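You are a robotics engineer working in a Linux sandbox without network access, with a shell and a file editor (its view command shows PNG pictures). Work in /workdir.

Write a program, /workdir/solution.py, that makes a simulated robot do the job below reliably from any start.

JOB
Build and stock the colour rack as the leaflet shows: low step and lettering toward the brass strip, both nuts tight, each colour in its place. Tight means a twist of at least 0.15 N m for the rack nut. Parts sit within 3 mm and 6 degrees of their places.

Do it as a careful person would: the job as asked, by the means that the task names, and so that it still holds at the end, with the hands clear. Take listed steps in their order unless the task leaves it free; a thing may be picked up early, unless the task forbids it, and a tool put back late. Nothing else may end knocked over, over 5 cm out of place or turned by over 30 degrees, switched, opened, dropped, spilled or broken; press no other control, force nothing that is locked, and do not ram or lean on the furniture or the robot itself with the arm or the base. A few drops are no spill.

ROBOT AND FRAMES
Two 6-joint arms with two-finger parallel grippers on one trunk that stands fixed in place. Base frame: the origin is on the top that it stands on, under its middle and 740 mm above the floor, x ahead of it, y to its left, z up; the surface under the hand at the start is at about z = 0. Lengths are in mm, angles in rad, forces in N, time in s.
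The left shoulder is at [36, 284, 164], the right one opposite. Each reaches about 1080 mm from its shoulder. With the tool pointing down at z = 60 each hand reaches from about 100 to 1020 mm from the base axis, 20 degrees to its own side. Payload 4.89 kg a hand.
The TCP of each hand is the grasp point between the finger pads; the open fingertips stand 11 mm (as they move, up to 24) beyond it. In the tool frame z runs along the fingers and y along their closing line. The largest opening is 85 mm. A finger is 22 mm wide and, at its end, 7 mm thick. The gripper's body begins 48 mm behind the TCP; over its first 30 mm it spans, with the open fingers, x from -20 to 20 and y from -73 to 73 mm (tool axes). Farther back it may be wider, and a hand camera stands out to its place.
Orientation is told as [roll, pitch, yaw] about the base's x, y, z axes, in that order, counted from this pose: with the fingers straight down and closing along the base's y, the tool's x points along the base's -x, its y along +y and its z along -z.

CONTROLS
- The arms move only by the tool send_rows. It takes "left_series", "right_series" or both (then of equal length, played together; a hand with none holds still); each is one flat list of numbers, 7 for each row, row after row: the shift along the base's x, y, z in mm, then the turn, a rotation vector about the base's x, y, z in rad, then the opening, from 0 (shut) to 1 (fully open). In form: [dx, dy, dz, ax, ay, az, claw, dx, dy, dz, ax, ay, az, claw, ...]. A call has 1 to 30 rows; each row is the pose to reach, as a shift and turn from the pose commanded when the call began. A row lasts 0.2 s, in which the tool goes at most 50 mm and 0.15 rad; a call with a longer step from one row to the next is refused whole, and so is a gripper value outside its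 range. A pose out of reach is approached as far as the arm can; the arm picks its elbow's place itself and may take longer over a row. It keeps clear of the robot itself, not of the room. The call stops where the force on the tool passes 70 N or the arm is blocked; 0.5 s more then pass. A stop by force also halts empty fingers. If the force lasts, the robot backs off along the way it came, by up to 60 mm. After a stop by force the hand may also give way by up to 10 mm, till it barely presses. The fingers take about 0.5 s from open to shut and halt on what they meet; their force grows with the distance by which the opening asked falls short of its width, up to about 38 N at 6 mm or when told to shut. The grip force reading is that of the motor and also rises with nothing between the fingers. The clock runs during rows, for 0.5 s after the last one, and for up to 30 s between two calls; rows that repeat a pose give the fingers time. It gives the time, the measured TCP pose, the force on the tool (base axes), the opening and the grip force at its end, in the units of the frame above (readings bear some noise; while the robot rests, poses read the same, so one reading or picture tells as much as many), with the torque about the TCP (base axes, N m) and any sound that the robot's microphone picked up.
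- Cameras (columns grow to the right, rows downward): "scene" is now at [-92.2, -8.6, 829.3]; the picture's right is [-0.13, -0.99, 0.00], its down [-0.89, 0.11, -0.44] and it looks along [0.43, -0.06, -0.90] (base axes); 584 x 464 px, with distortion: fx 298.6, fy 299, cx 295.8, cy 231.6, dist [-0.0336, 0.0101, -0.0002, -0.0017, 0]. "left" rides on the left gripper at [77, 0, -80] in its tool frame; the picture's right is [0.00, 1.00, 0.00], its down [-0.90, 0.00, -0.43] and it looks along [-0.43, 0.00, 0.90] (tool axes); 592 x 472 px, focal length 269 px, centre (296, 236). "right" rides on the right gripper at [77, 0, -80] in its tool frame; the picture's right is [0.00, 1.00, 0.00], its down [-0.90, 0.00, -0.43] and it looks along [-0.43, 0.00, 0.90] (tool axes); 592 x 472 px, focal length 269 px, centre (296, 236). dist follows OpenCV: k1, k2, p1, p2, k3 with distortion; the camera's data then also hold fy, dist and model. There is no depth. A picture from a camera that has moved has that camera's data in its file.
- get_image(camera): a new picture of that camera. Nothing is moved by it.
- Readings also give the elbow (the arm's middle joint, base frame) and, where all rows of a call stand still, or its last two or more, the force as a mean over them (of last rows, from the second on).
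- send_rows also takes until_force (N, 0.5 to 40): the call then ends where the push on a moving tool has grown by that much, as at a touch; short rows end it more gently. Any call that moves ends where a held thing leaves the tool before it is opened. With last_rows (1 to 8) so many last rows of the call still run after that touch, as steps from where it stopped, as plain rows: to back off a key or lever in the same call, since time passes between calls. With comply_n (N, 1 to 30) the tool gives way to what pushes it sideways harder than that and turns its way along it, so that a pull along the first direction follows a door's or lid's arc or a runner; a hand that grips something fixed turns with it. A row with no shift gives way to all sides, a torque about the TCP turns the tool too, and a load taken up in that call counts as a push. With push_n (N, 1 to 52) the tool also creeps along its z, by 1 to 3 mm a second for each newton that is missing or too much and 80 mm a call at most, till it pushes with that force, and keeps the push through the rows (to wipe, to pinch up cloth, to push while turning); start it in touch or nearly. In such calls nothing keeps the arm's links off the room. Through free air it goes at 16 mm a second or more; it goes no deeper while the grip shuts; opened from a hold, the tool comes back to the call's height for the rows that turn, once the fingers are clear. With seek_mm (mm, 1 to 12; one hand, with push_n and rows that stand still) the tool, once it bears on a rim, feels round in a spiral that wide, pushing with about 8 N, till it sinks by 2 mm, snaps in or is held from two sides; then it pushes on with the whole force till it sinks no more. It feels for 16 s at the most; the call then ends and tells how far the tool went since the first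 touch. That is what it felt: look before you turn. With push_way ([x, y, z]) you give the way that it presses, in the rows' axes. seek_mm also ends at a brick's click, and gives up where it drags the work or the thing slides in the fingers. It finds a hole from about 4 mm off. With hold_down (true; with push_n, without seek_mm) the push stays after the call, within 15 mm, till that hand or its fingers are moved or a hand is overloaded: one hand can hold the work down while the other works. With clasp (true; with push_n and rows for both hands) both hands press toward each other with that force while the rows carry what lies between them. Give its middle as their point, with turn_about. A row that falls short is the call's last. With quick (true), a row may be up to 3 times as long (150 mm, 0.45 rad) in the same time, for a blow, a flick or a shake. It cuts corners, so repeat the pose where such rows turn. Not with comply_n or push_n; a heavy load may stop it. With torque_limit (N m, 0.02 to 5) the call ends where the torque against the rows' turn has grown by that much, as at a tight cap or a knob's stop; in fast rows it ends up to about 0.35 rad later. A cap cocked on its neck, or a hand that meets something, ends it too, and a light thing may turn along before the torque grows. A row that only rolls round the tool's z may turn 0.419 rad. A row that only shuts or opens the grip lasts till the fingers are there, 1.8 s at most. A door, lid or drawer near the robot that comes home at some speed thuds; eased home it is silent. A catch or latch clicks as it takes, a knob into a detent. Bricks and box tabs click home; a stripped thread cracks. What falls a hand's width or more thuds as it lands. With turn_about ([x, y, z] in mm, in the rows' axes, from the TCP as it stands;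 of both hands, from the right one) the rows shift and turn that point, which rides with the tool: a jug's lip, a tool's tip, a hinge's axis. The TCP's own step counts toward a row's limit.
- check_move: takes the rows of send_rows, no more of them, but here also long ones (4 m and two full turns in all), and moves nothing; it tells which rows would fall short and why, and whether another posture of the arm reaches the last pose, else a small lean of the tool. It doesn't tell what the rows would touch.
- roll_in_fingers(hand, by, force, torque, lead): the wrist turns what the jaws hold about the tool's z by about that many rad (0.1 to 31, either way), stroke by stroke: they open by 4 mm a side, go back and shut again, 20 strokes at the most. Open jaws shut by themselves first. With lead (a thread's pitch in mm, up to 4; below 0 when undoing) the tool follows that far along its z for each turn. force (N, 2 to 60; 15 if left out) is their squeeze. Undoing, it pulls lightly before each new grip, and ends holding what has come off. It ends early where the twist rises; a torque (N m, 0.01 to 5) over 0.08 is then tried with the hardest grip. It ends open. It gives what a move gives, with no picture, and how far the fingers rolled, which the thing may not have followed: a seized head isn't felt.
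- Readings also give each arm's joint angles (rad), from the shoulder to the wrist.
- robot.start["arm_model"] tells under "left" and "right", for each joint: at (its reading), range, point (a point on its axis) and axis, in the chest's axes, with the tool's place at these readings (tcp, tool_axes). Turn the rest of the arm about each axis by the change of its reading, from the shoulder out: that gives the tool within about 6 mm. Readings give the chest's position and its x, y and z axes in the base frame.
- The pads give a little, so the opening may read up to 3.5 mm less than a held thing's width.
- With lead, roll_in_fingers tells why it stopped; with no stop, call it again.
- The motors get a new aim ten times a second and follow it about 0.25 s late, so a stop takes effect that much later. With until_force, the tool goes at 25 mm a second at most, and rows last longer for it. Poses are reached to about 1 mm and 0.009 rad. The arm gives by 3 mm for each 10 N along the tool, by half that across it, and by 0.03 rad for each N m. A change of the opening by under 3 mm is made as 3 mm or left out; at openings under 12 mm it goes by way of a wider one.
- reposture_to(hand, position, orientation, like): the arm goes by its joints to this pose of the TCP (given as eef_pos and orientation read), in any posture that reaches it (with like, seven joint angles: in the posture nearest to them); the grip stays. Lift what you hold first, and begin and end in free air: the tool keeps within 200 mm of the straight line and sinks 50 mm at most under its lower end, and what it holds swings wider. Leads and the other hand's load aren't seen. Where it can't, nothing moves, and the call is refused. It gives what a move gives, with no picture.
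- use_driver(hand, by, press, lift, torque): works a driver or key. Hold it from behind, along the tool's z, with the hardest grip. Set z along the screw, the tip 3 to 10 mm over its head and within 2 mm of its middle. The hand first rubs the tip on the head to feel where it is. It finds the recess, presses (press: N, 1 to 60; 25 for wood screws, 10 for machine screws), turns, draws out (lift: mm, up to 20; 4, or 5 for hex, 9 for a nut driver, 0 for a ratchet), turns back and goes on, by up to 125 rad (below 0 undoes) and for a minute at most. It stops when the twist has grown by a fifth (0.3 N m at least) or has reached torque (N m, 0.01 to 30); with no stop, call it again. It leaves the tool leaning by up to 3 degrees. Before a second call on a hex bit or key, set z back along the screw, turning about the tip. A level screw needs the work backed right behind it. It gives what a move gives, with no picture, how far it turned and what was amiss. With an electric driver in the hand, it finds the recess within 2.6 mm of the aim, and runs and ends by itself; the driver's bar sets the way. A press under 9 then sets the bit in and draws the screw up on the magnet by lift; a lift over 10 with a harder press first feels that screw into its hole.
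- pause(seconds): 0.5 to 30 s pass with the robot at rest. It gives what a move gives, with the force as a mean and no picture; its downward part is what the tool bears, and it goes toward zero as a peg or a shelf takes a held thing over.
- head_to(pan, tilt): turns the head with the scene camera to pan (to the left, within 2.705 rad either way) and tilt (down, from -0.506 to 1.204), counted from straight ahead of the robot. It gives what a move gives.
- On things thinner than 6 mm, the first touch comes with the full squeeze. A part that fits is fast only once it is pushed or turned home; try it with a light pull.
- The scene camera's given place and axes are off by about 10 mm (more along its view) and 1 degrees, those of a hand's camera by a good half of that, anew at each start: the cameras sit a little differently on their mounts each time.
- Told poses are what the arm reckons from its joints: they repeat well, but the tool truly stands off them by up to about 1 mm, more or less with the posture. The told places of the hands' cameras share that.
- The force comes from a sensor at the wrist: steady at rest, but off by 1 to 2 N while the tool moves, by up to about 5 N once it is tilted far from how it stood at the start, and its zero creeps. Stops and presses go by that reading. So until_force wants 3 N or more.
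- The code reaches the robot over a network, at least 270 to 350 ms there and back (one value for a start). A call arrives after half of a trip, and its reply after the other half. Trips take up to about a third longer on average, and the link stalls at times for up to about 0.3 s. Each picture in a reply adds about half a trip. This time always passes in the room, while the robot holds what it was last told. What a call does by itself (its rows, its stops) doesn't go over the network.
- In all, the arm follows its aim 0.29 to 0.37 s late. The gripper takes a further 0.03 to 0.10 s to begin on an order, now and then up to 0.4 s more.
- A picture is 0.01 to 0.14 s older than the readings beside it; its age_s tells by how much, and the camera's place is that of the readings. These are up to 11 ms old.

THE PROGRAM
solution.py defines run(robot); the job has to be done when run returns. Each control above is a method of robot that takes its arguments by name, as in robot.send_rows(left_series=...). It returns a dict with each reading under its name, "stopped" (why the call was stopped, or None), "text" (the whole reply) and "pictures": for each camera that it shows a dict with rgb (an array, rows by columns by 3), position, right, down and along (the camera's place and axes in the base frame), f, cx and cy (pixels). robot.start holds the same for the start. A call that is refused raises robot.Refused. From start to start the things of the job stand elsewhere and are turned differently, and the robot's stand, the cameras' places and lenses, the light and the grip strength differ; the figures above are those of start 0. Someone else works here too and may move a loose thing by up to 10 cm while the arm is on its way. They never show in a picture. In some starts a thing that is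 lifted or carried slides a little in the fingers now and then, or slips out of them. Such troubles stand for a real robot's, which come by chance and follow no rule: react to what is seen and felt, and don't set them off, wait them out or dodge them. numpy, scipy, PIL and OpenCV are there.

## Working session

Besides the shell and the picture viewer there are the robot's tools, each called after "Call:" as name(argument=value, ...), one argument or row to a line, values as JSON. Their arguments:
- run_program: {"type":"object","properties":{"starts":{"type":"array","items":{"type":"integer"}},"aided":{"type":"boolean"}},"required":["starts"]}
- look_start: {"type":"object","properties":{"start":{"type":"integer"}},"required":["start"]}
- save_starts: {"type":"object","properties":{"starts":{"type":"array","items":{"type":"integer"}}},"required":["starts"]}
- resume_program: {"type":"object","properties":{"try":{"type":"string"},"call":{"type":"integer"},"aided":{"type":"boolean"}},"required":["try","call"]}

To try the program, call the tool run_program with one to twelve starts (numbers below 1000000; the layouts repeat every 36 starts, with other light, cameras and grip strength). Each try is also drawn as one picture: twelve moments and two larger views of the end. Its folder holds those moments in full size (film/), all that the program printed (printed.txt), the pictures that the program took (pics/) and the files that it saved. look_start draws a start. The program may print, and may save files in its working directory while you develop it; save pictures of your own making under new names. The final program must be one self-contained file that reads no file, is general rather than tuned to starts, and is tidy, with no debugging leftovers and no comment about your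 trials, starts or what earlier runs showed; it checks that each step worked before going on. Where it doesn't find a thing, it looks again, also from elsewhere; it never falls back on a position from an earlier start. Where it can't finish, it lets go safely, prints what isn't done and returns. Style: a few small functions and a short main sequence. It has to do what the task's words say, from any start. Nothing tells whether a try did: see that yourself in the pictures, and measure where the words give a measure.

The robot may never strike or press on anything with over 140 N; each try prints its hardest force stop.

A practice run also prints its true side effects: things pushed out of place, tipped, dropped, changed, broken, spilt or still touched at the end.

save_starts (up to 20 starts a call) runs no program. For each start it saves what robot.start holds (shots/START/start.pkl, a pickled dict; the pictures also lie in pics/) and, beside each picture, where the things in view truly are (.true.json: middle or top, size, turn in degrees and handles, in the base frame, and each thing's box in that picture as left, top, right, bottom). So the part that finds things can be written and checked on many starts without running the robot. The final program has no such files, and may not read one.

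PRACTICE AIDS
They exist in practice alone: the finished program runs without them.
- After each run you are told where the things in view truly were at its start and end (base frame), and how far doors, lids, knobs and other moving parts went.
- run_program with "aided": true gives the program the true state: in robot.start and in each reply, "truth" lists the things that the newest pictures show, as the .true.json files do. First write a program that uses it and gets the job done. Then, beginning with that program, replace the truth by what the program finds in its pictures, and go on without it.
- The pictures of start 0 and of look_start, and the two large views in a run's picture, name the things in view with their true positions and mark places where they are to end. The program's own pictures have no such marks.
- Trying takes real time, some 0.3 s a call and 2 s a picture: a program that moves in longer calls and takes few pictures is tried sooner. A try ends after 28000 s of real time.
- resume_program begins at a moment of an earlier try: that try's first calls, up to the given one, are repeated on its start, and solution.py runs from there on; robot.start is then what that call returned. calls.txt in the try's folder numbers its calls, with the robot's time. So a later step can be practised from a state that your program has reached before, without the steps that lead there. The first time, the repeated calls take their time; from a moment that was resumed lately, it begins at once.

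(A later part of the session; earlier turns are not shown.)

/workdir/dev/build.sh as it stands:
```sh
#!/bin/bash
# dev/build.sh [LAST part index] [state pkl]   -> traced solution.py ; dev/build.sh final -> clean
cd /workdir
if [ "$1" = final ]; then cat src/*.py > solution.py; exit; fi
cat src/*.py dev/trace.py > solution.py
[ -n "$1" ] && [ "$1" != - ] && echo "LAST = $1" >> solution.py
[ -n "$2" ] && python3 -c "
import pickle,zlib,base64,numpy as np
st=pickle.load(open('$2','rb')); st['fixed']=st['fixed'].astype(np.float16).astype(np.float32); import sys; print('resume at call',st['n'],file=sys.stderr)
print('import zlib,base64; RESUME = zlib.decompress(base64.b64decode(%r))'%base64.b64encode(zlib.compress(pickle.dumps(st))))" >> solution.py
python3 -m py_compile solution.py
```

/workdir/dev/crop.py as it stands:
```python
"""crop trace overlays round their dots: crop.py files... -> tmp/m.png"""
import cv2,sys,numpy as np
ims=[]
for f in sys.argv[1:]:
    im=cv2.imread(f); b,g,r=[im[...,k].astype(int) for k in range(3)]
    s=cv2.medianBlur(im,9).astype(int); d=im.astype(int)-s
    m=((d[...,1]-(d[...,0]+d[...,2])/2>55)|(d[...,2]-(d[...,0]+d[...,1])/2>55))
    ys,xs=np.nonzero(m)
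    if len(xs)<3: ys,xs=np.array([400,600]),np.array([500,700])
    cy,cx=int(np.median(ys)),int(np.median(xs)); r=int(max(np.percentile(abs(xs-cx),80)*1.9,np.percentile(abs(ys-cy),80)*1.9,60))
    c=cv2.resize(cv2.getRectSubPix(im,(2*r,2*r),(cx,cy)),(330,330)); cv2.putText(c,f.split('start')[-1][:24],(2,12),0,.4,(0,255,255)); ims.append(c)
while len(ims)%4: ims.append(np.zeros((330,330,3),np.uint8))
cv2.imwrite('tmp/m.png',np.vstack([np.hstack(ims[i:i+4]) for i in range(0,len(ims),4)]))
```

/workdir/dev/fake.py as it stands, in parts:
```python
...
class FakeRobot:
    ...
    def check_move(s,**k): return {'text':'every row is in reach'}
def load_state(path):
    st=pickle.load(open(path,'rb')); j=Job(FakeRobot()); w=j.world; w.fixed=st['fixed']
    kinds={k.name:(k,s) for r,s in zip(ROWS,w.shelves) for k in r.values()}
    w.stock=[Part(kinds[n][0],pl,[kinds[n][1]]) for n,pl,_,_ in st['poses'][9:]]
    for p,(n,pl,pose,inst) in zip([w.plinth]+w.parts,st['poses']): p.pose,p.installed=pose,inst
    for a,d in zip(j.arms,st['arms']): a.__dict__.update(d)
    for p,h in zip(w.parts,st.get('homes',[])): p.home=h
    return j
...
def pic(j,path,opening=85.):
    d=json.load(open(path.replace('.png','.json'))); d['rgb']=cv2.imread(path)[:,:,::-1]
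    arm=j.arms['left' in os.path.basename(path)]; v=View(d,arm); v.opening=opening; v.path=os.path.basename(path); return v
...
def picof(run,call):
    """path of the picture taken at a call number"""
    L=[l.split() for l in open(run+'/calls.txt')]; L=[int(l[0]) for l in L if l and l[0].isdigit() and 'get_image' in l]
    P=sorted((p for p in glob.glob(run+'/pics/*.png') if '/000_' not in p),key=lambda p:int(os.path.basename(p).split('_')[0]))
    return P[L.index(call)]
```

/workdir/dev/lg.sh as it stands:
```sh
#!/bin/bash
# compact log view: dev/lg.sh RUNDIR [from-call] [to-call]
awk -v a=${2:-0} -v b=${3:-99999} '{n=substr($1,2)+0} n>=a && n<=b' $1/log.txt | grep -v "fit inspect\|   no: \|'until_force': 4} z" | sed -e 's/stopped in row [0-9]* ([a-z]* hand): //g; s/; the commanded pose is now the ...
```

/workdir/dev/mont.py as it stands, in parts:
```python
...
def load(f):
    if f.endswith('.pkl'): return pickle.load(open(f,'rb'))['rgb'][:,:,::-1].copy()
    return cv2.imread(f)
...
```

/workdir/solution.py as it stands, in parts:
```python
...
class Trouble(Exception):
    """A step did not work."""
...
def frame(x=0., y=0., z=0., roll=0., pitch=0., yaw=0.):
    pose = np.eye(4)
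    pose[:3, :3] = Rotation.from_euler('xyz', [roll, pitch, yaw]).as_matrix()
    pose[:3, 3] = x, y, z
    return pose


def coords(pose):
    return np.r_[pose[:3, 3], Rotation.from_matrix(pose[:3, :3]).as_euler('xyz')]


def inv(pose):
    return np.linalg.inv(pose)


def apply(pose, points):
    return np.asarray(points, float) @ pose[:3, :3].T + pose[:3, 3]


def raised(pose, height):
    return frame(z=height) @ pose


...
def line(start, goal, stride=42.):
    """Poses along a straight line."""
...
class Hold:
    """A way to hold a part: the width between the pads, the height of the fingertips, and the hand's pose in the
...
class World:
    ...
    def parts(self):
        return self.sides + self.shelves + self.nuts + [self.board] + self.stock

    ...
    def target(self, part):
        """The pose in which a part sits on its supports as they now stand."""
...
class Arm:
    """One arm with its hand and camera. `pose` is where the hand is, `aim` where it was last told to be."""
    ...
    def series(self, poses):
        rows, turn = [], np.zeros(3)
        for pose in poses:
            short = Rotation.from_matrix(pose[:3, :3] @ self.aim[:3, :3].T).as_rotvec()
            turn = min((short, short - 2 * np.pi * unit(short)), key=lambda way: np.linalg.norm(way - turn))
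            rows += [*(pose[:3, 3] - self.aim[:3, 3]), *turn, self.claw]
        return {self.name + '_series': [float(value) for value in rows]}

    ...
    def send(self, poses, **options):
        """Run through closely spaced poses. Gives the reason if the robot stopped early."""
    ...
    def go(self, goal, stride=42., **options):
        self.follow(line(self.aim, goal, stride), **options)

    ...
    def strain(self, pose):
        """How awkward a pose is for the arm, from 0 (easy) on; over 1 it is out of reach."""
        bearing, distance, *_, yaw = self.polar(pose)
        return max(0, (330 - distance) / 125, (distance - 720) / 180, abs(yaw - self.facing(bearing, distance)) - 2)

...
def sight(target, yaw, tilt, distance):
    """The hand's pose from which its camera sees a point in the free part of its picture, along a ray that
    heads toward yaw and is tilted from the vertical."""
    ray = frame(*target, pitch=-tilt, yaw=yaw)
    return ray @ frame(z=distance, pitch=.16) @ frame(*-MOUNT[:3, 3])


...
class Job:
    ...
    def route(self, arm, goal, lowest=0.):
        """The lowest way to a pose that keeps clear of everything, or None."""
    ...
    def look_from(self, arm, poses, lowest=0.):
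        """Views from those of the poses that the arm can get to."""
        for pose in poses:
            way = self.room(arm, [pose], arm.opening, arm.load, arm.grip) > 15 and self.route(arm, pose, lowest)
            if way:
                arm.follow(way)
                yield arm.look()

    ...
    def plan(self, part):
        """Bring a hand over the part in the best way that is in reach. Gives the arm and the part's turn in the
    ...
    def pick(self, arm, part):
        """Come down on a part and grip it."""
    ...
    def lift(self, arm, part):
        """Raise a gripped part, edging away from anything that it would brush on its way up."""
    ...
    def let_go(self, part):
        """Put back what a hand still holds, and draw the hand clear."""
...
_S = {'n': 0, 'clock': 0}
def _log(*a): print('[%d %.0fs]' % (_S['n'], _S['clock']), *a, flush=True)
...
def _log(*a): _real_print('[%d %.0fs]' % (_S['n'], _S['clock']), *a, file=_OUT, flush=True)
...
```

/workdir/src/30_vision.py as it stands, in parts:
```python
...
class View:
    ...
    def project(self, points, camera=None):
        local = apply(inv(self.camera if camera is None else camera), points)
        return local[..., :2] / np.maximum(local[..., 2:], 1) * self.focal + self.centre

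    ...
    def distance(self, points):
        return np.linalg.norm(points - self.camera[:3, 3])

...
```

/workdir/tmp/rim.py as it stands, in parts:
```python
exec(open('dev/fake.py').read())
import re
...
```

View /workdir/runs/025_start2/film.png

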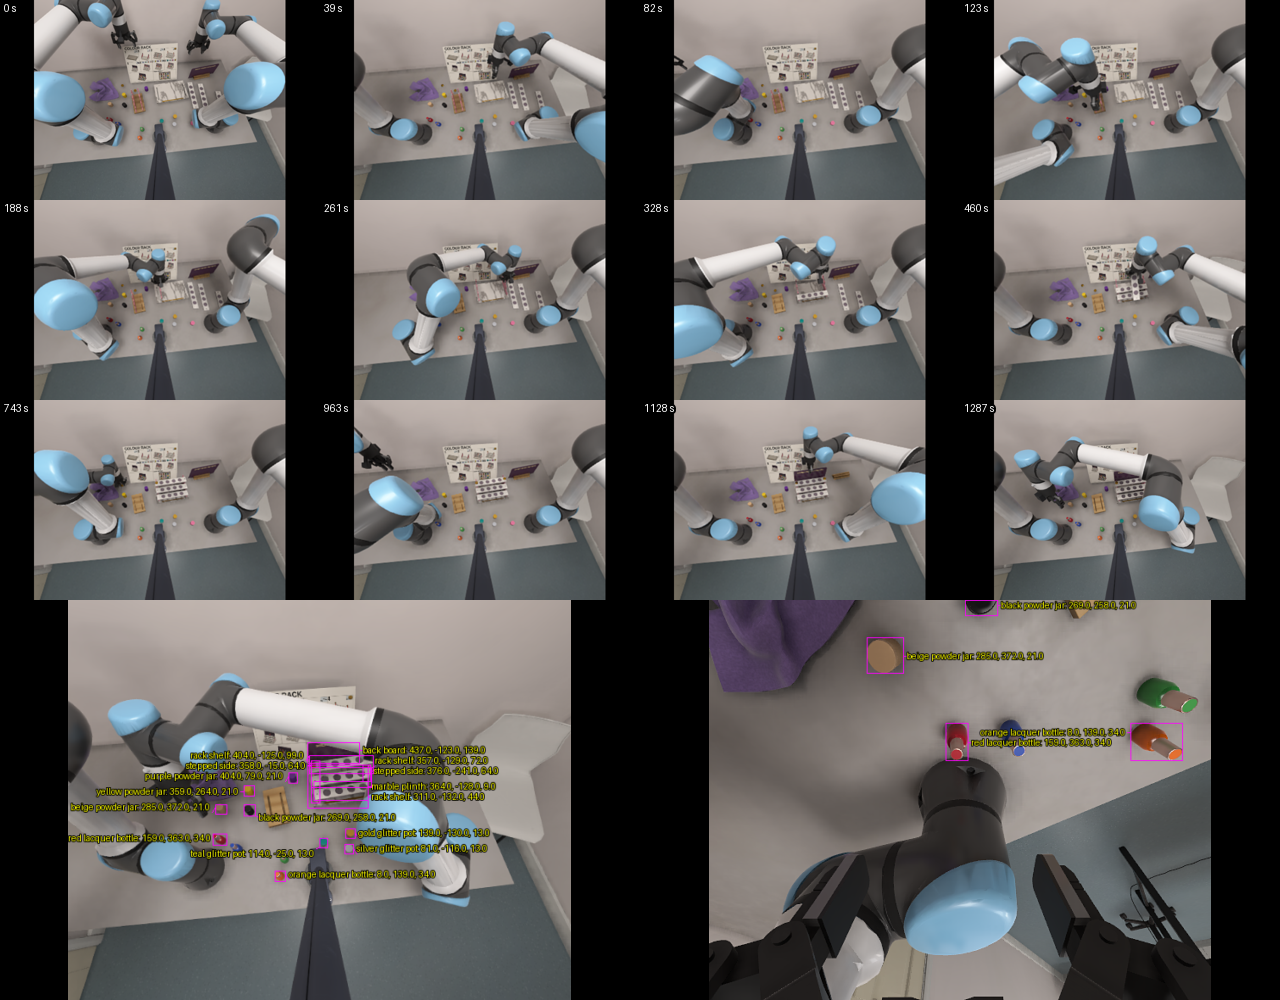

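```bash
cd /workdir; ls shots/2 shots/2/pics; python3 - <<'E'
import json,glob,numpy as np
rows=[]
for s in range(24):
    T={}
    for f in glob.glob(f'shots/{s}/pics/*.true.json'):
        d=json.load(open(f)); d=d if isinstance(d,list) else d.get('things',d)
        for t in d:
            c=t.get('centre') or t.get('middle'); T[(t['name'],tuple(c))]=c
    n=len(T)
    for (name,_),c in T.items():
        if any(k in name for k in('pot','jar','bottle','nut')):
            dl,dr,dm=np.hypot(c[0]-60,c[1]-420),np.hypot(c[0]-60,c[1]+420),np.hypot(c[0],c[1])
            if min(dl,dr)<165 or dm<110 or c[0]<10 or c[0]>600: rows.append((s,name.split()[0]+' '+name.split()[-1],int(c[0]),int(c[1]),int(min(dl,dr)),int(dm)))
    print(s,n,end='; ')
print()
for r in sorted(rows,key=lambda r:min(r[4],r[5]+40)): print(r)
E
```

```text
shots/2:
pics
start.pkl

shots/2/pics:
000_left.json
000_left.png
000_left.true.json
000_right.json
000_right.png
000_right.true.json
000_scene.json
000_scene.png
000_scene.true.json
0 16; 1 16; 2 16; 3 16; 4 16; 5 16; 6 16; 7 16; 8 16; 9 16; 10 16; 11 16; 12 16; 13 16; 14 16; 15 16; 16 16; 17 16; 18 16; 19 16; 20 16; 21 16; 22 16; 23 16; 
(2, 'red bottle', 159, 363, 114, 396)
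(22, 'yellow jar', 54, 67, 353, 86)
(9, 'purple jar', 85, 23, 397, 88)
(7, 'yellow jar', 103, 295, 132, 312)
(0, 'purple jar', 76, 57, 363, 95)
(14, 'purple jar', 181, 358, 135, 401)
(10, 'silver pot', 69, -74, 346, 101)
(18, 'teal pot', 109, -287, 141, 307)
(21, 'purple jar', 75, -73, 347, 104)
(12, 'black jar', 90, -60, 361, 108)
(23, 'silver pot', 124, 283, 151, 308)
(19, 'red bottle', 213, 412, 153, 463)
(15, 'silver pot', 185, -329, 154, 377)
(22, 'beige jar', 94, 266, 157, 282)
(6, 'yellow jar', -9, 122, 305, 122)
(9, 'black jar', 120, 267, 164, 292)
(5, 'red bottle', 601, 314, 551, 678)
```

```bash
cd /workdir; cat src/*.py > solution.py; cat >> solution.py <<'E'
def run(robot):
    np.set_printoptions(precision=1,suppress=True,linewidth=200)
    arm=Arm(robot,'right'); arm.claw=28.5/85
    print(coords(arm.aim), robot.start['right_joint angles'], robot.start['right_elbow'])
    def chk(tag,poses):
        t=robot.check_move(**arm.series(poses))['text']; print(tag,t[:230].replace('\n',' ').replace('right hand would fall short: ',''))
    g=arm.aim.copy(); g[2,3]=68.3
    chk('one',[g]); chk('-4',[raised(g,-4)]); chk('fine',line(arm.aim,g,5.)); chk('up',[raised(g,60)]+line(raised(g,60),g,10.))
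    for d in (3,6,10,15):
        s=frame(d*.87,-d*.5)@g; chk('out%d'%d,[raised(s,40)]+line(raised(s,40),s,5.))
    b=frame(158.8,364.2)
    for lean in (.45,.65,.8,-.45,-.65,-.8,-.95):
      for tips in (42,52):
        ok=[]
        for k in range(16):
            h=b@frame(yaw=k*np.pi/8)@Hold(17.5,tips,lean=lean).pose
            d=apply(h,(0,0,100))[:2]-h[:2,3]
            if d@(.87,-.5)<0 or arm.strain(h)>1.2: continue
            t=robot.check_move(**arm.series([raised(g,60),raised(h,100)]+line(raised(h,100),h,10.)))['text']
            ok.append('%d:%s'%(k,'OK' if 'every row' in t else t.split('fall short: ')[1][:48].replace('row ','').replace('the arm would meet ','').replace(' ','')))
        print(lean,tips,ok)
E
```

```text
(no output)
```

Call:
resume_program(
  try="runs/025_start2",
  call=500,
)

```text
start 2: the program ran to its end; ended at 1210 s after 114 calls; force stops 0; side effects: none; picture: runs/026_start2/film.png
truly, at the start (base frame, mm): marble plinth middle [364.0, -128.0, 9.0], turned -85.0 degrees; stepped side middle [279.0, 177.0, 62.0], turned -80.0 degrees; stepped side middle [288.0, 125.0, 62.0], turned -80.0 degrees; rack shelf middle [316.0, -310.0, 6.0], turned 0.0 degrees; rack shelf middle [292.0, -396.0, 6.0], turned -2.0 degrees; rack shelf middle [203.0, -527.0, 6.0], turned 176.0 degrees; back board middle [508.0, -434.0, 69.0], turned -82.0 degrees; gold glitter pot middle [139.0, -130.0, 13.0], turned 150.0 degrees; pink glitter pot middle [76.0, -254.0, 13.0], turned -169.0 degrees; silver glitter pot middle [81.0, -116.0, 13.0], turned -125.0 degrees; teal glitter pot middle [114.0, -25.0, 13.0], turned 22.0 degrees; black powder jar middle [269.0, 258.0, 21.0], turned 120.0 degrees; beige powder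 jar middle [285.0, 372.0, 21.0], turned -20.0 degrees; purple powder jar middle [404.0, 79.0, 21.0], turned 91.0 degrees; yellow powder jar middle [359.0, 264.0, 21.0], turned -71.0 degrees; red lacquer bottle middle [159.0, 363.0, 34.0], turned -140.0 degrees
truly, at the end (base frame, mm): marble plinth middle [364.0, -128.0, 9.0], turned -85.0 degrees; stepped side middle [376.0, -241.0, 64.0], turned -85.0 degrees; stepped side middle [358.0, -15.0, 64.0], turned -86.0 degrees; rack shelf middle [311.0, -132.0, 44.0], turned 95.0 degrees; rack shelf middle [357.0, -129.0, 72.0], turned -85.0 degrees; rack shelf middle [404.0, -125.0, 99.0], turned 95.0 degrees; gold glitter pot middle [139.0, -130.0, 13.0], turned 150.0 degrees; pink glitter pot middle [76.0, -254.0, 13.0], turned -169.0 degrees; silver glitter pot middle [81.0, -116.0, 13.0], turned -125.0 degrees; teal glitter pot middle [114.0, -25.0, 13.0], turned 22.0 degrees; black powder jar middle [269.0, 258.0, 21.0], turned 120.0 degrees; beige powder jar middle [285.0, 372.0, 21.0], turned -20.0 degrees; purple powder jar middle [404.0, 79.0, 21.0], turned 91.0 degrees; yellow powder jar middle [359.0, 264.0, 21.0], turned -71.0 degrees; red lacquer bottle middle [159.0, 363.0, 34.0], turned -140.0 degrees; orange lacquer bottle middle [8.0, 139.0, 34.0], turned 64.0 degrees
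,9,10,11,12,13(']
0.45 52 ['3:3,4,5,6,7,8,9,10,11,12,13(3:', '4:12,13(12:therobot', '5:12,13(12:therobot', '6:12,13(12:therobot', '7:OK', '8:OK', '9:12,13(12:therobot', '10:2,3,4,5,6,7,8,9,10,11,12,13(']
0.65 42 ['3:4,5,6,7,8,9,10,11,12,13(4:the', '4:11,12,13(11:ther', '5:11,12,13(11:ther', '6:12,13(12:therobot', '7:OK', '8:OK', '9:12,13(12:therobot', '10:2,3,4,5,6,7,8,9,10,11,12,13(']
0.65 52 ['3:5,6,7,8,9,10,11,12,13(5:thear', '4:12,13(12:therobot', '5:12,13(12:therobot', "6:13(13:therobot'sb", '7:OK', '8:OK', "9:13(13:therobot'sb", '10:2,3,4,5,6,7,8,9,10,11,12,13(']
0.8 42 ['3:6,7,8,9,10,11,12,13(6:thearmw', '4:10,11,12,13(10:t', '5:11,12,13(11:ther', '6:12,13(12:therobot', '7:OK', '8:OK', '9:2,3,4,5,6,7,8,9,10,11,12,13(']
0.8 52 ['3:7,8,9,10,11,12,13(7:thearmwoul', '4:11,12,13(11:ther', '5:12,13(12:therobot', "6:13(13:therobot'sb", '7:OK', '8:OK', '9:2,3,4,5,6,7,8,9,10,11,12,13(']
-0.45 42 ['0:OK', '1:11,12,13(11:ther', '2:2,3,4,5,6,7,8,9,10,11,12,13(', '11:2,3,4,5,6,7,8,9,10,11,12,13(', '12:2,3,4,5,6,7,8,9,10,11,12,13(', '13:2,3,4,5,6,7,8,9,10,11,12,13(', '14:11,12,13(11:ther', '15:OK']
-0.45 52 ['0:OK', '1:12,13(12:therobot', '2:2,3,4,5,6,7,8,9,10,11,12,13(', '11:4,5,6,7,8,9,10,11,12,13(4:the', '12:2,3,4,5,6,7,8,9,10,11,12,13(', '13:2,3,4,5,6,7,8,9,10,11,12,13(', '14:12,13(12:therobot', '15:OK']
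-0.65 42 ['0:OK', '1:12,13(12:therobot', '2:2,3,4,5,6,7,8,9,10,11,12,13(', '11:4,5,6,7,8,9,10,11,12,13(4:the', '12:2,3,4,5,6,7,8,9,10,11,12,13(', '13:2,3,4,5,6,7,8,9,10,11,12,13(', '14:12,13(12:therobot', '15:OK']
-0.65 52 ['0:OK', '1:2,13(2:joint3atitsend(1isatth', '2:2,3,4,5,6,7,8,9,10,11,12,13(', '11:6,7,8,9,10,11,12,13(6:thearmw', '12:2,3,4,5,6,7,8,9,10,11,12,13(', '13:2,3,4,5,6,7,8,9,10,11,12,13(', "14:13(13:therobot'sb", '15:OK']
-0.8 42 ['0:OK', '1:2,3,4,5,6,7,8,9,10,11,12,13(', '11:6,7,8,9,10,11,12,13(6:thearmw', '12:2,3,4,5,6,7,8,9,10,11,12,13(', '13:2,3,4,5,6,7,8,9,10,11,12,13(', '14:12,13(12:therobot', '15:OK']
-0.8 52 ['0:OK', '1:2,3,4,5,6,7,8,9,10,11,12,13(', '11:7,8,9,10,11,12,13(7:thearmwoul', '12:2,3,4,5,6,7,8,9,10,11,12,13(', '13:2,3,4,5,6,7,8,9,10,11,12,13(', "14:13(13:therobot'sb", '15:OK']
-0.95 42 ['0:OK', '1:2,3,4,5,6,7,8,9,10,11,12,13(', '11:10,11,12,13(10:t', '12:2,3,4,5,6,7,8,9,10,11,12,13(', '13:2,3,4,5,6,7,8,9,10,11,12,13(', '14:12,13(12:therobot', '15:OK']
-0.95 52 ['0:OK', '1:2,3,4,5,6,7,8,9,10,11,12,13(', '11:11,12,13(11:ther', '12:2,3,4,5,6,7,8,9,10,11,12,13(', '13:2,3,4,5,6,7,8,9,10,11,12,13(', "14:13(13:therobot'sb", '15:OK']
```

```bash
cd /workdir; head -12 runs/026_start2/printed.txt | cut -c1-260
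```

```text
[165.3 356.4  98.1   0.   -0.7   2.4] [1.077, 0.691, 0.0, 1.482, 2.389, 0.949, -1.206] [181.9, -177.9, 490.9]
one row 1 (row 1: the arm would meet the robot's body; short by 21.0 mm and 0.0 rad; no clear posture reaches the last pose from here; it does with the tool turned by [-0.192, -0.192, 0.0] rad about the ba
-4 row 1 (row 1: the arm would meet the robot's body; short by 25.0 mm and 0.0 rad; no clear posture reaches the last pose from here; it does with the tool turned by [-0.192, -0.192, 0.0] rad about the ba
fine row 3, 4, 5, 6 (row 3: the arm would meet the robot's body; short by 6.0 mm and 0.0 rad; no clear posture reaches the last pose from here; it does with the tool turned by [-0.192, -0.192, 0.0] rad abou
up row 6, 7, 8 (row 6: the arm would meet the robot's body; short by 4.0 mm and 0.0 rad; no clear posture reaches the last pose from here; it does with the tool turned by [-0.192, -0.192, 0.0] rad about t
out3 every row is in reach
out6 every row is in reach
out10 every row is in reach
out15 every row is in reach
0.45 42 ['3:3,4,5,6,7,8,9,10,11,12,13(3:', '4:11,12,13(11:ther', '5:11,12,13(11:ther', '6:11,12,13(11:ther', '7:OK', '8:OK', '9:11,12,13(11:ther', '10:2,3,4,5,6,7,8,9,10,11,12,13(']
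0.45 52 ['3:3,4,5,6,7,8,9,10,11,12,13(3:', '4:12,13(12:therobot', '5:12,13(12:therobot', '6:12,13(12:therobot', '7:OK', '8:OK', '9:12,13(12:therobot', '10:2,3,4,5,6,7,8,9,10,11,12,13(']
0.65 42 ['3:4,5,6,7,8,9,10,11,12,13(4:the', '4:11,12,13(11:ther', '5:11,12,13(11:ther', '6:12,13(12:therobot', '7:OK', '8:OK', '9:12,13(12:therobot', '10:2,3,4,5,6,7,8,9,10,11,12,13(']
```

```bash
cd /workdir
cat > dev/drops.py <<'E'


# ---- dev: drop each part somewhere on its way and photograph how it lies
def _install(j, part):
    i = j.world.parts.index(part)
    if part.installed or i < FIRST: return
    if i > LAST: raise Trouble('dev stop')
    rng = np.random.default_rng(SEED + i)
    try:
        arm, turn = j.plan(part); j.pick(arm, part); j.lift(arm, part)
        way = j.route(arm, raised(j.world.target(part) @ frame(yaw=turn) @ inv(arm.grip), part.kind.entry + 14))
        cut = int(rng.uniform(.1, 1) * len(way)) + 1
        way = way + way[-1:] * 3
        if cut > 24: arm.send(way[:cut - 24]); way = way[cut - 24:]; cut = 24
        rows = arm.series(way[:cut + 2]); key = arm.name + '_series'
        for k in (cut - 1, cut, cut + 1): rows[key][7 * k + 6] = (arm.hold.width + 14) / 85
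        arm.reply = j.robot.send_rows(**rows); arm.aim = arm.pose
        drop = way[cut - 1] @ arm.grip; arm.load = arm.grip = arm.hold = None; arm.claw = 1.
        arm.go(raised(arm.aim, 60))
        spot = (*drop[:2, 3], 20); ahead = np.arctan2(*(spot[:2] - arm.base)[::-1]); calls = []; truth = None
        for view in j.look_from(arm, [sight(spot, ahead + t, .4, 330) for t in (0, 1.1, -1.1)], 250):
            calls.append(_S['n']); T = pickle.load(open('truth%04d.pkl' % _S['n'], 'rb'))
            w = part.kind.name.split()
            T = [t for t in T if w[0] in t['name'] and w[-1] in t['name'] and not any(o is not part and o.kind is part.kind and np.hypot(*(apply(o.pose, (0, 0, 10))[:2] - t['centre'][:2])) < 12 for o in j.world.known)]
            if T: truth = min(T, key=lambda t: np.hypot(*(np.array(t['centre'][:2]) - spot[:2])))
        close = []
        if truth:
            part.pose = frame(*truth['centre']) @ frame(z=-part.kind.top / 2)
            for view in j.look_from(arm, [sight(truth['centre'], ahead + t, .25, 190 if part.kind.round else 260) for t in (-.8, .8)]): close.append(_S['n'])
        else: part.pose = None
        _log('DROP', part.kind.name, 'from', drop[:3, 3], 'cut', cut, len(way) - 3, '->', truth and (truth['centre'], truth['tilt'], truth['yaw']))
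        pickle.dump(dict(i=i, drop=drop, calls=calls, close=close, truth=truth, poses=[p.pose for p in [j.world.plinth] + j.world.parts]), open('drop%02d.pkl' % i, 'wb'))
    except Trouble as t:
        _log('skip', t); j.let_go(part)
Job.install = _install
E
dev/build.sh 19 runs/025_start4/state08.pkl; (echo "FIRST=8; SEED=0"; cat dev/drops.py) >> solution.py
```

```text
resume at call 322
```

```bash
cd /workdir; for s in 0 4 2 7; do echo -n "$s: "; grep "====" runs/025_start$s/log.txt | awk '{printf "%s%s ", $5, $1}'; echo; done
```

```text
0: 0[72 1[103 2[136 3[166 4[198 5[250 6[273 7[301 8[337 9[362 10[383 11[409 12[430 13[569 14[627 15[654 16[771 17[799 18[832 19[865 
4: 0[72 1[101 2[141 3[175 4[213 5[241 6[265 7[289 8[322 9[343 10[364 11[385 12[406 13[435 14[456 15[477 16[498 17[527 18[560 19[588 
2: 0[72 1[107 2[144 3[170 4[253 5[296 6[320 7[370 8[454 
7: 0[72 1[101 2[131 3[166 4[234 5[270 6[294 7[321 8[454 9[475 10[496 11[517 12[538 
```

Call:
resume_program(
  try="runs/025_start4",
  call=322,
  aided=true,
)

```text
start 4: the program ran to its end; ended at 1271 s after 216 calls; force stops 0; side effects: none; picture: runs/027_start4/film.png
truly, at the start (base frame, mm): marble plinth middle [417.0, -168.0, 9.0], turned -94.0 degrees; stepped side middle [385.0, 70.0, 62.0], turned -93.0 degrees; stepped side middle [382.0, 18.0, 62.0], turned -93.0 degrees; rack shelf middle [319.0, -359.0, 6.0], turned -2.0 degrees; rack shelf middle [304.0, -620.0, 6.0], turned 1.0 degrees; rack shelf middle [281.0, -513.0, 6.0], turned -4.0 degrees; back board middle [594.0, -447.0, 69.0], turned -59.0 degrees; gold glitter pot middle [460.0, -432.0, 13.0], turned 39.0 degrees; pink glitter pot middle [121.0, -220.0, 13.0], turned 70.0 degrees; silver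 glitter pot middle [276.0, -65.0, 13.0], turned 35.0 degrees; teal glitter pot middle [247.0, -165.0, 13.0], turned -54.0 degrees; black powder jar middle [157.0, -157.0, 21.0], turned 141.0 degrees; beige powder jar middle [135.0, 98.0, 21.0], turned 164.0 degrees; purple powder jar middle [417.0, 187.0, 21.0], turned 43.0 degrees; yellow powder jar middle [183.0, 180.0, 21.0], turned -66.0 degrees; red lacquer bottle middle [117.0, 35.0, 34.0], turned -30.0 degrees
truly, at the end (base frame, mm): marble plinth middle [417.0, -168.0, 9.0], turned -94.0 degrees; stepped side middle [412.0, -282.0, 64.0], turned -94.0 degrees; stepped side middle [427.0, -54.0, 64.0], turned -94.0 degrees; rack shelf middle [363.0, -164.0, 44.0], turned 86.0 degrees; rack shelf middle [457.0, -170.0, 99.0], turned 86.0 degrees; rack shelf middle [410.0, -167.0, 72.0], turned 86.0 degrees; back board middle [490.0, -172.0, 139.0], turned -94.0 degrees; gold glitter pot middle [460.0, -432.0, 13.0], turned 39.0 degrees; pink glitter pot middle [121.0, -220.0, 13.0], turned 70.0 degrees; silver glitter pot middle [276.0, -65.0, 13.0], turned 35.0 degrees; teal glitter pot middle [220.0, -178.0, 13.0], turned -33.0 degrees; black powder jar middle [184.0, -178.0, 15.0], turned -165.0 degrees; beige powder jar middle [374.0, -81.0, 62.0], turned 157.0 degrees; purple powder jar middle [414.0, -165.0, 98.0], turned 38.0 degrees; yellow powder jar middle [368.0, -161.0, 64.0], turned 7.0 degrees; red lacquer bottle middle [260.0, 56.0, 14.0], turned 158.0 degrees
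```

```bash
cd /workdir; grep "DROP\|skip\|!!" runs/027_start4/log.txt | cut -c1-170; cat > dev/dropsheet.py <<'E'
exec(open('dev/fake.py').read())
run=sys.argv[1]; j=load_state(sys.argv[2]); ims=[]
for f in sorted(glob.glob(run+'/drop*.pkl')):
    d=pickle.load(open(f,'rb'))
    for c in (d['close']+d['calls'])[:int(sys.argv[3])]:
        v=pic(j,picof(run,c)); im=cv2.imread(picof(run,c))
        if d['truth'] and c in d['close']:
            u=v.project(np.array(d['truth']['centre'])); r=int(max(d['truth']['size'])*.5/v.distance(np.array(d['truth']['centre']))*v.focal*1.25+22); im=cv2.getRectSubPix(im,(2*r,2*r),tuple(u))
        im=cv2.resize(im[::-1,::-1],(220,220),interpolation=cv2.INTER_CUBIC); cv2.putText(im,'%d %s'%(d['i'],d['truth'] and d['truth']['tilt']),(2,12),0,.45,(0,255,255)); ims.append(im)
while len(ims)%6: ims.append(np.zeros((220,220,3),np.uint8))
cv2.imwrite('tmp/m.png',np.vstack([np.hstack(ims[i:i+6]) for i in range(0,len(ims),6)]))
E
head -3 runs/027_start4/calls.txt; ls runs/027_start4/pics | head -4; grep -c get_image runs/027_start4/calls.txt; ls runs/027_start4/pics/*.png | wc -l
```

```text
[352 961s] DROP red bottle from [238.23 -10.6  149.6 ] cut 12 28 -> ([260.0, 56.0, 14.0], 93, 158.0)
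[376 1001s] DROP orange bottle from [ 450.13 -122.    149.6 ] cut 17 19 -> None
[400 1039s] DROP green bottle from [ 454.57 -194.16  119.6 ] cut 16 16 -> None
[424 1077s] DROP blue bottle from [437.74 129.06 239.6 ] cut 5 20 -> None
[454 1123s] DROP black jar from [ 205.97 -131.88   91.6 ] cut 4 11 -> ([184.0, -178.0, 15.0], 90, -165.0)
[484 1170s] DROP beige jar from [ 411.25 -141.73   91.6 ] cut 13 14 -> ([374.0, -81.0, 62.0], 76, 157.0)
[499 1196s] skip the right hand did not arrive: out of reach
[529 1244s] DROP yellow jar from [ 369.4  -158.62  121.6 ] cut 15 20 -> ([368.0, -161.0, 64.0], 90, 7.0)
[529 1244s] !! plan it is out of reach
[529 1244s] skip it is out of reach
[529 1244s] !! plan it is out of reach
[529 1244s] skip it is out of reach
[529 1244s] !! plan it is out of reach
[529 1244s] skip it is out of reach
[533 1256s] !! pick it is not where it was seen
[533 1256s] skip it is not where it was seen
1 0.2 s check_move
2 7.2 s send_rows
3 13.8 s send_rows
369_right.json
369_right.png
373_right.json
373_right.png
119
55
```

```bash
cd /workdir; sed -i 's/return P\[L.index(call)\]/return P[L.index(call)-len(L)]/' dev/fake.py; python3 dev/dropsheet.py runs/027_start4 runs/025_start4/state08.pkl 3
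```

```text
(no output)
```

View /workdir/tmp/m.png

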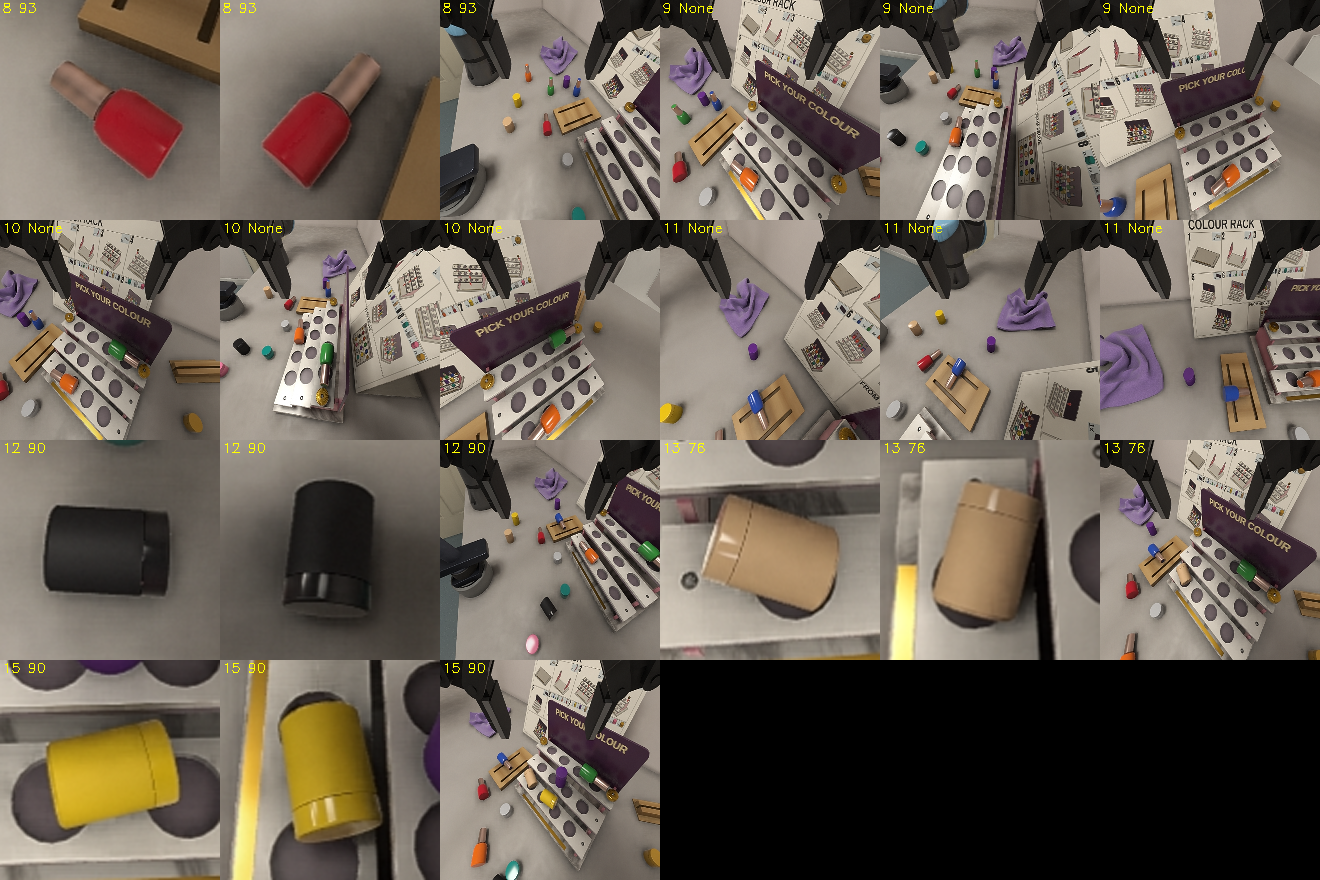

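```bash
cd /workdir
dev/build.sh 1 runs/025_start4/state00.pkl; (echo "FIRST=0; SEED=0"; cat dev/drops.py) >> solution.py
```

```text
resume at call 72
```

Call:
resume_program(
  try="runs/025_start4",
  call=72,
  aided=true,
)

```text
start 4: the program ran to its end; ended at 242 s after 62 calls; force stops 0; side effects: none; picture: runs/028_start4/film.png
truly, at the start (base frame, mm): marble plinth middle [417.0, -168.0, 9.0], turned -94.0 degrees; stepped side middle [385.0, 70.0, 62.0], turned -93.0 degrees; stepped side middle [382.0, 18.0, 62.0], turned -93.0 degrees; rack shelf middle [319.0, -359.0, 6.0], turned -2.0 degrees; rack shelf middle [304.0, -620.0, 6.0], turned 1.0 degrees; rack shelf middle [281.0, -513.0, 6.0], turned -4.0 degrees; back board middle [594.0, -447.0, 69.0], turned -59.0 degrees; gold glitter pot middle [460.0, -432.0, 13.0], turned 39.0 degrees; pink glitter pot middle [121.0, -220.0, 13.0], turned 70.0 degrees; silver glitter pot middle [276.0, -65.0, 13.0], turned 35.0 degrees; teal glitter pot middle [247.0, -165.0, 13.0], turned -54.0 degrees; black powder jar middle [157.0, -157.0, 21.0], turned 141.0 degrees; beige powder jar middle [135.0, 98.0, 21.0], turned 164.0 degrees; purple powder jar middle [417.0, 187.0, 21.0], turned 43.0 degrees; yellow powder jar middle [183.0, 180.0, 21.0], turned -66.0 degrees; red lacquer bottle middle [117.0, 35.0, 34.0], turned -30.0 degrees
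truly, at the end (base frame, mm): marble plinth middle [417.0, -168.0, 9.0], turned -94.0 degrees; stepped side middle [414.0, -202.0, 21.0], turned 121.0 degrees; stepped side middle [407.0, -58.0, 21.0], turned -86.0 degrees; rack shelf middle [319.0, -359.0, 6.0], turned -2.0 degrees; rack shelf middle [304.0, -620.0, 6.0], turned 1.0 degrees; rack shelf middle [281.0, -513.0, 6.0], turned -4.0 degrees; back board middle [594.0, -447.0, 69.0], turned -59.0 degrees; gold glitter pot middle [460.0, -432.0, 13.0], turned 39.0 degrees; pink glitter pot middle [121.0, -220.0, 13.0], turned 70.0 degrees; silver glitter pot middle [276.0, -65.0, 13.0], turned 35.0 degrees; teal glitter pot middle [247.0, -165.0, 13.0], turned -54.0 degrees; black powder jar middle [157.0, -157.0, 21.0], turned 141.0 degrees; beige powder jar middle [135.0, 98.0, 21.0], turned 164.0 degrees; purple powder jar middle [417.0, 187.0, 21.0], turned 43.0 degrees; yellow powder jar middle [183.0, 180.0, 21.0], turned -66.0 degrees; red lacquer bottle middle [117.0, 35.0, 34.0], turned -30.0 degrees
Not done: dev stop
```

```bash
cd /workdir; dev/build.sh 4 runs/025_start4/state02.pkl; (echo "FIRST=2; SEED=0"; cat dev/drops.py) >> solution.py
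```

```text
resume at call 141
```

Call:
resume_program(
  try="runs/025_start4",
  call=141,
  aided=true,
)

```text
start 4: the program ran to its end; ended at 388 s after 49 calls; force stops 0; side effects: none; picture: runs/029_start4/film.png
truly, at the start (base frame, mm): marble plinth middle [417.0, -168.0, 9.0], turned -94.0 degrees; stepped side middle [385.0, 70.0, 62.0], turned -93.0 degrees; stepped side middle [382.0, 18.0, 62.0], turned -93.0 degrees; rack shelf middle [319.0, -359.0, 6.0], turned -2.0 degrees; rack shelf middle [304.0, -620.0, 6.0], turned 1.0 degrees; rack shelf middle [281.0, -513.0, 6.0], turned -4.0 degrees; back board middle [594.0, -447.0, 69.0], turned -59.0 degrees; gold glitter pot middle [460.0, -432.0, 13.0], turned 39.0 degrees; pink glitter pot middle [121.0, -220.0, 13.0], turned 70.0 degrees; silver glitter pot middle [276.0, -65.0, 13.0], turned 35.0 degrees; teal glitter pot middle [247.0, -165.0, 13.0], turned -54.0 degrees; black powder jar middle [157.0, -157.0, 21.0], turned 141.0 degrees; beige powder jar middle [135.0, 98.0, 21.0], turned 164.0 degrees; purple powder jar middle [417.0, 187.0, 21.0], turned 43.0 degrees; yellow powder jar middle [183.0, 180.0, 21.0], turned -66.0 degrees; red lacquer bottle middle [117.0, 35.0, 34.0], turned -30.0 degrees
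truly, at the end (base frame, mm): marble plinth middle [417.0, -168.0, 9.0], turned -94.0 degrees; stepped side middle [412.0, -281.0, 64.0], turned -94.0 degrees; stepped side middle [427.0, -54.0, 64.0], turned -93.0 degrees; rack shelf middle [337.0, -339.0, 6.0], turned -19.0 degrees; rack shelf middle [304.0, -620.0, 6.0], turned 1.0 degrees; rack shelf middle [281.0, -513.0, 6.0], turned -4.0 degrees; back board middle [594.0, -447.0, 69.0], turned -59.0 degrees; pink glitter pot middle [121.0, -220.0, 13.0], turned 70.0 degrees; silver glitter pot middle [276.0, -65.0, 13.0], turned 35.0 degrees; teal glitter pot middle [247.0, -165.0, 13.0], turned -54.0 degrees; black powder jar middle [157.0, -157.0, 21.0], turned 141.0 degrees; beige powder jar middle [135.0, 98.0, 21.0], turned 164.0 degrees; red lacquer bottle middle [117.0, 35.0, 34.0], turned -30.0 degrees; blue lacquer bottle middle [437.0, 128.0, 34.0], turned 90.0 degrees; slotted block middle [383.0, 44.0, 8.0], turned -93.0 degrees; colour rack leaflet middle [635.0, -40.0, 133.0], turned -90.0 degrees
Not done: dev stop
```

```bash
cd /workdir; dev/build.sh 7 runs/025_start4/state05.pkl; (echo "FIRST=5; SEED=0"; cat dev/drops.py) >> solution.py
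```

```text
resume at call 241
```

Call:
resume_program(
  try="runs/025_start4",
  call=241,
  aided=true,
)

```text
start 4: the program ran to its end; ended at 577 s after 77 calls; force stops 0; side effects: none; picture: runs/030_start4/film.png
truly, at the start (base frame, mm): marble plinth middle [417.0, -168.0, 9.0], turned -94.0 degrees; stepped side middle [385.0, 70.0, 62.0], turned -93.0 degrees; stepped side middle [382.0, 18.0, 62.0], turned -93.0 degrees; rack shelf middle [319.0, -359.0, 6.0], turned -2.0 degrees; rack shelf middle [304.0, -620.0, 6.0], turned 1.0 degrees; rack shelf middle [281.0, -513.0, 6.0], turned -4.0 degrees; back board middle [594.0, -447.0, 69.0], turned -59.0 degrees; gold glitter pot middle [460.0, -432.0, 13.0], turned 39.0 degrees; pink glitter pot middle [121.0, -220.0, 13.0], turned 70.0 degrees; silver glitter pot middle [276.0, -65.0, 13.0], turned 35.0 degrees; teal glitter pot middle [247.0, -165.0, 13.0], turned -54.0 degrees; black powder jar middle [157.0, -157.0, 21.0], turned 141.0 degrees; beige powder jar middle [135.0, 98.0, 21.0], turned 164.0 degrees; purple powder jar middle [417.0, 187.0, 21.0], turned 43.0 degrees; yellow powder jar middle [183.0, 180.0, 21.0], turned -66.0 degrees; red lacquer bottle middle [117.0, 35.0, 34.0], turned -30.0 degrees
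truly, at the end (base frame, mm): marble plinth middle [417.0, -168.0, 9.0], turned -94.0 degrees; stepped side middle [412.0, -281.0, 64.0], turned -94.0 degrees; stepped side middle [427.0, -54.0, 64.0], turned -93.0 degrees; rack shelf middle [363.0, -164.0, 44.0], turned 86.0 degrees; rack shelf middle [456.0, -169.0, 100.0], turned 86.0 degrees; rack shelf middle [410.0, -168.0, 72.0], turned 86.0 degrees; back board middle [512.0, -238.0, 59.0], turned -88.0 degrees; gold glitter pot middle [460.0, -432.0, 13.0], turned 39.0 degrees; pink glitter pot middle [121.0, -220.0, 13.0], turned 70.0 degrees; silver glitter pot middle [276.0, -65.0, 13.0], turned 35.0 degrees; teal glitter pot middle [247.0, -165.0, 13.0], turned -54.0 degrees; black powder jar middle [157.0, -157.0, 21.0], turned 141.0 degrees; beige powder jar middle [135.0, 98.0, 21.0], turned 164.0 degrees; purple powder jar middle [417.0, 187.0, 21.0], turned 43.0 degrees; yellow powder jar middle [183.0, 180.0, 21.0], turned -66.0 degrees; red lacquer bottle middle [117.0, 35.0, 34.0], turned -30.0 degrees
Not done: dev stop
```

```bash
cd /workdir; grep -h "DROP\|skip\|!!" runs/02[89]_start4/log.txt runs/030_start4/log.txt | cut -c1-170; W=160 dev/lg.sh runs/029_start4 | tail -12;  python3 - <<'E'
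exec(open('dev/fake.py').read())
ims=[]
for run in ('runs/028_start4','runs/029_start4','runs/030_start4'):
  for f in sorted(glob.glob(run+'/drop*.pkl')):
    d=pickle.load(open(f,'rb')); im=cv2.imread(picof(run,d['calls'][0]))[::-1,::-1]; im=cv2.resize(im,(440,350)); cv2.putText(im,str(d['i']),(2,14),0,.5,(0,255,255)); ims.append(im)
while len(ims)%3: ims.append(np.zeros_like(ims[0]))
cv2.imwrite('tmp/m.png',np.vstack([np.hstack(ims[i:i+3]) for i in range(0,len(ims),3)]))
E
```

```text
[101 173s] DROP side from [426.4  -53.71  49.87] cut 4 5 -> ([407.0, -58.0, 21.0], 90, -86.0)
[134 242s] DROP side from [ 417.04 -175.15  110.01] cut 9 15 -> ([414.0, -202.0, 21.0], 90, 121.0)
[171 341s] DROP shelf from [ 334.04 -319.81  167.42] cut 7 19 -> ([337.0, -339.0, 6.0], 180, -19.0)
[182 373s] !! pick it is not where it was seen
[182 373s] skip it is not where it was seen
[188 385s] !! pick it is not where it was seen
[188 385s] skip it is not where it was seen
[265 495s] DROP nut from [464.11 -56.18 133.52] cut 10 11 -> None
[289 532s] DROP nut from [452.18 -99.79 133.52] cut 15 24 -> None
[318 577s] DROP back board from [ 516.81 -240.48  119.47] cut 8 11 -> ([512.0, -238.0, 59.0], 24, -88.0)
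[150 310s] fit shelf right agree 0.62 [ 0.19 -0.13 0. ] [ 0. 0. -1.]
[151 312s] picked, opening 44.1 F [0.3, 0.1, 0.7]
[155 319s] send_rows {} z 191.3 F [0.3, 0.0, 0.4] open 57.7 {'heard': 'thud'} 
[171 341s] DROP shelf from [ 334.04 -319.81 167.42] cut 7 19 -> ([337.0, -339.0, 6.0], 180, -19.0)
[181 373s] plan left hand [ 297. -339. 24.59 0. 0. 0. ] w 44 x -40 turn 3.14
[182 373s] fit shelf left agree 0.03 [-5.56 1.13 0. ] [ 0. 0. 40.]
[182 373s] !! pick it is not where it was seen
[182 373s] skip it is not where it was seen
[187 385s] plan left hand [ 297. -339. 24.59 0. 0. 3.14] w 44 x 40 turn 3.14
[188 385s] fit shelf left agree 0.04 [-1.25 0.31 0. ] [ 0. 0. 45.]
[188 385s] !! pick it is not where it was seen
[188 385s] skip it is not where it was seen
```

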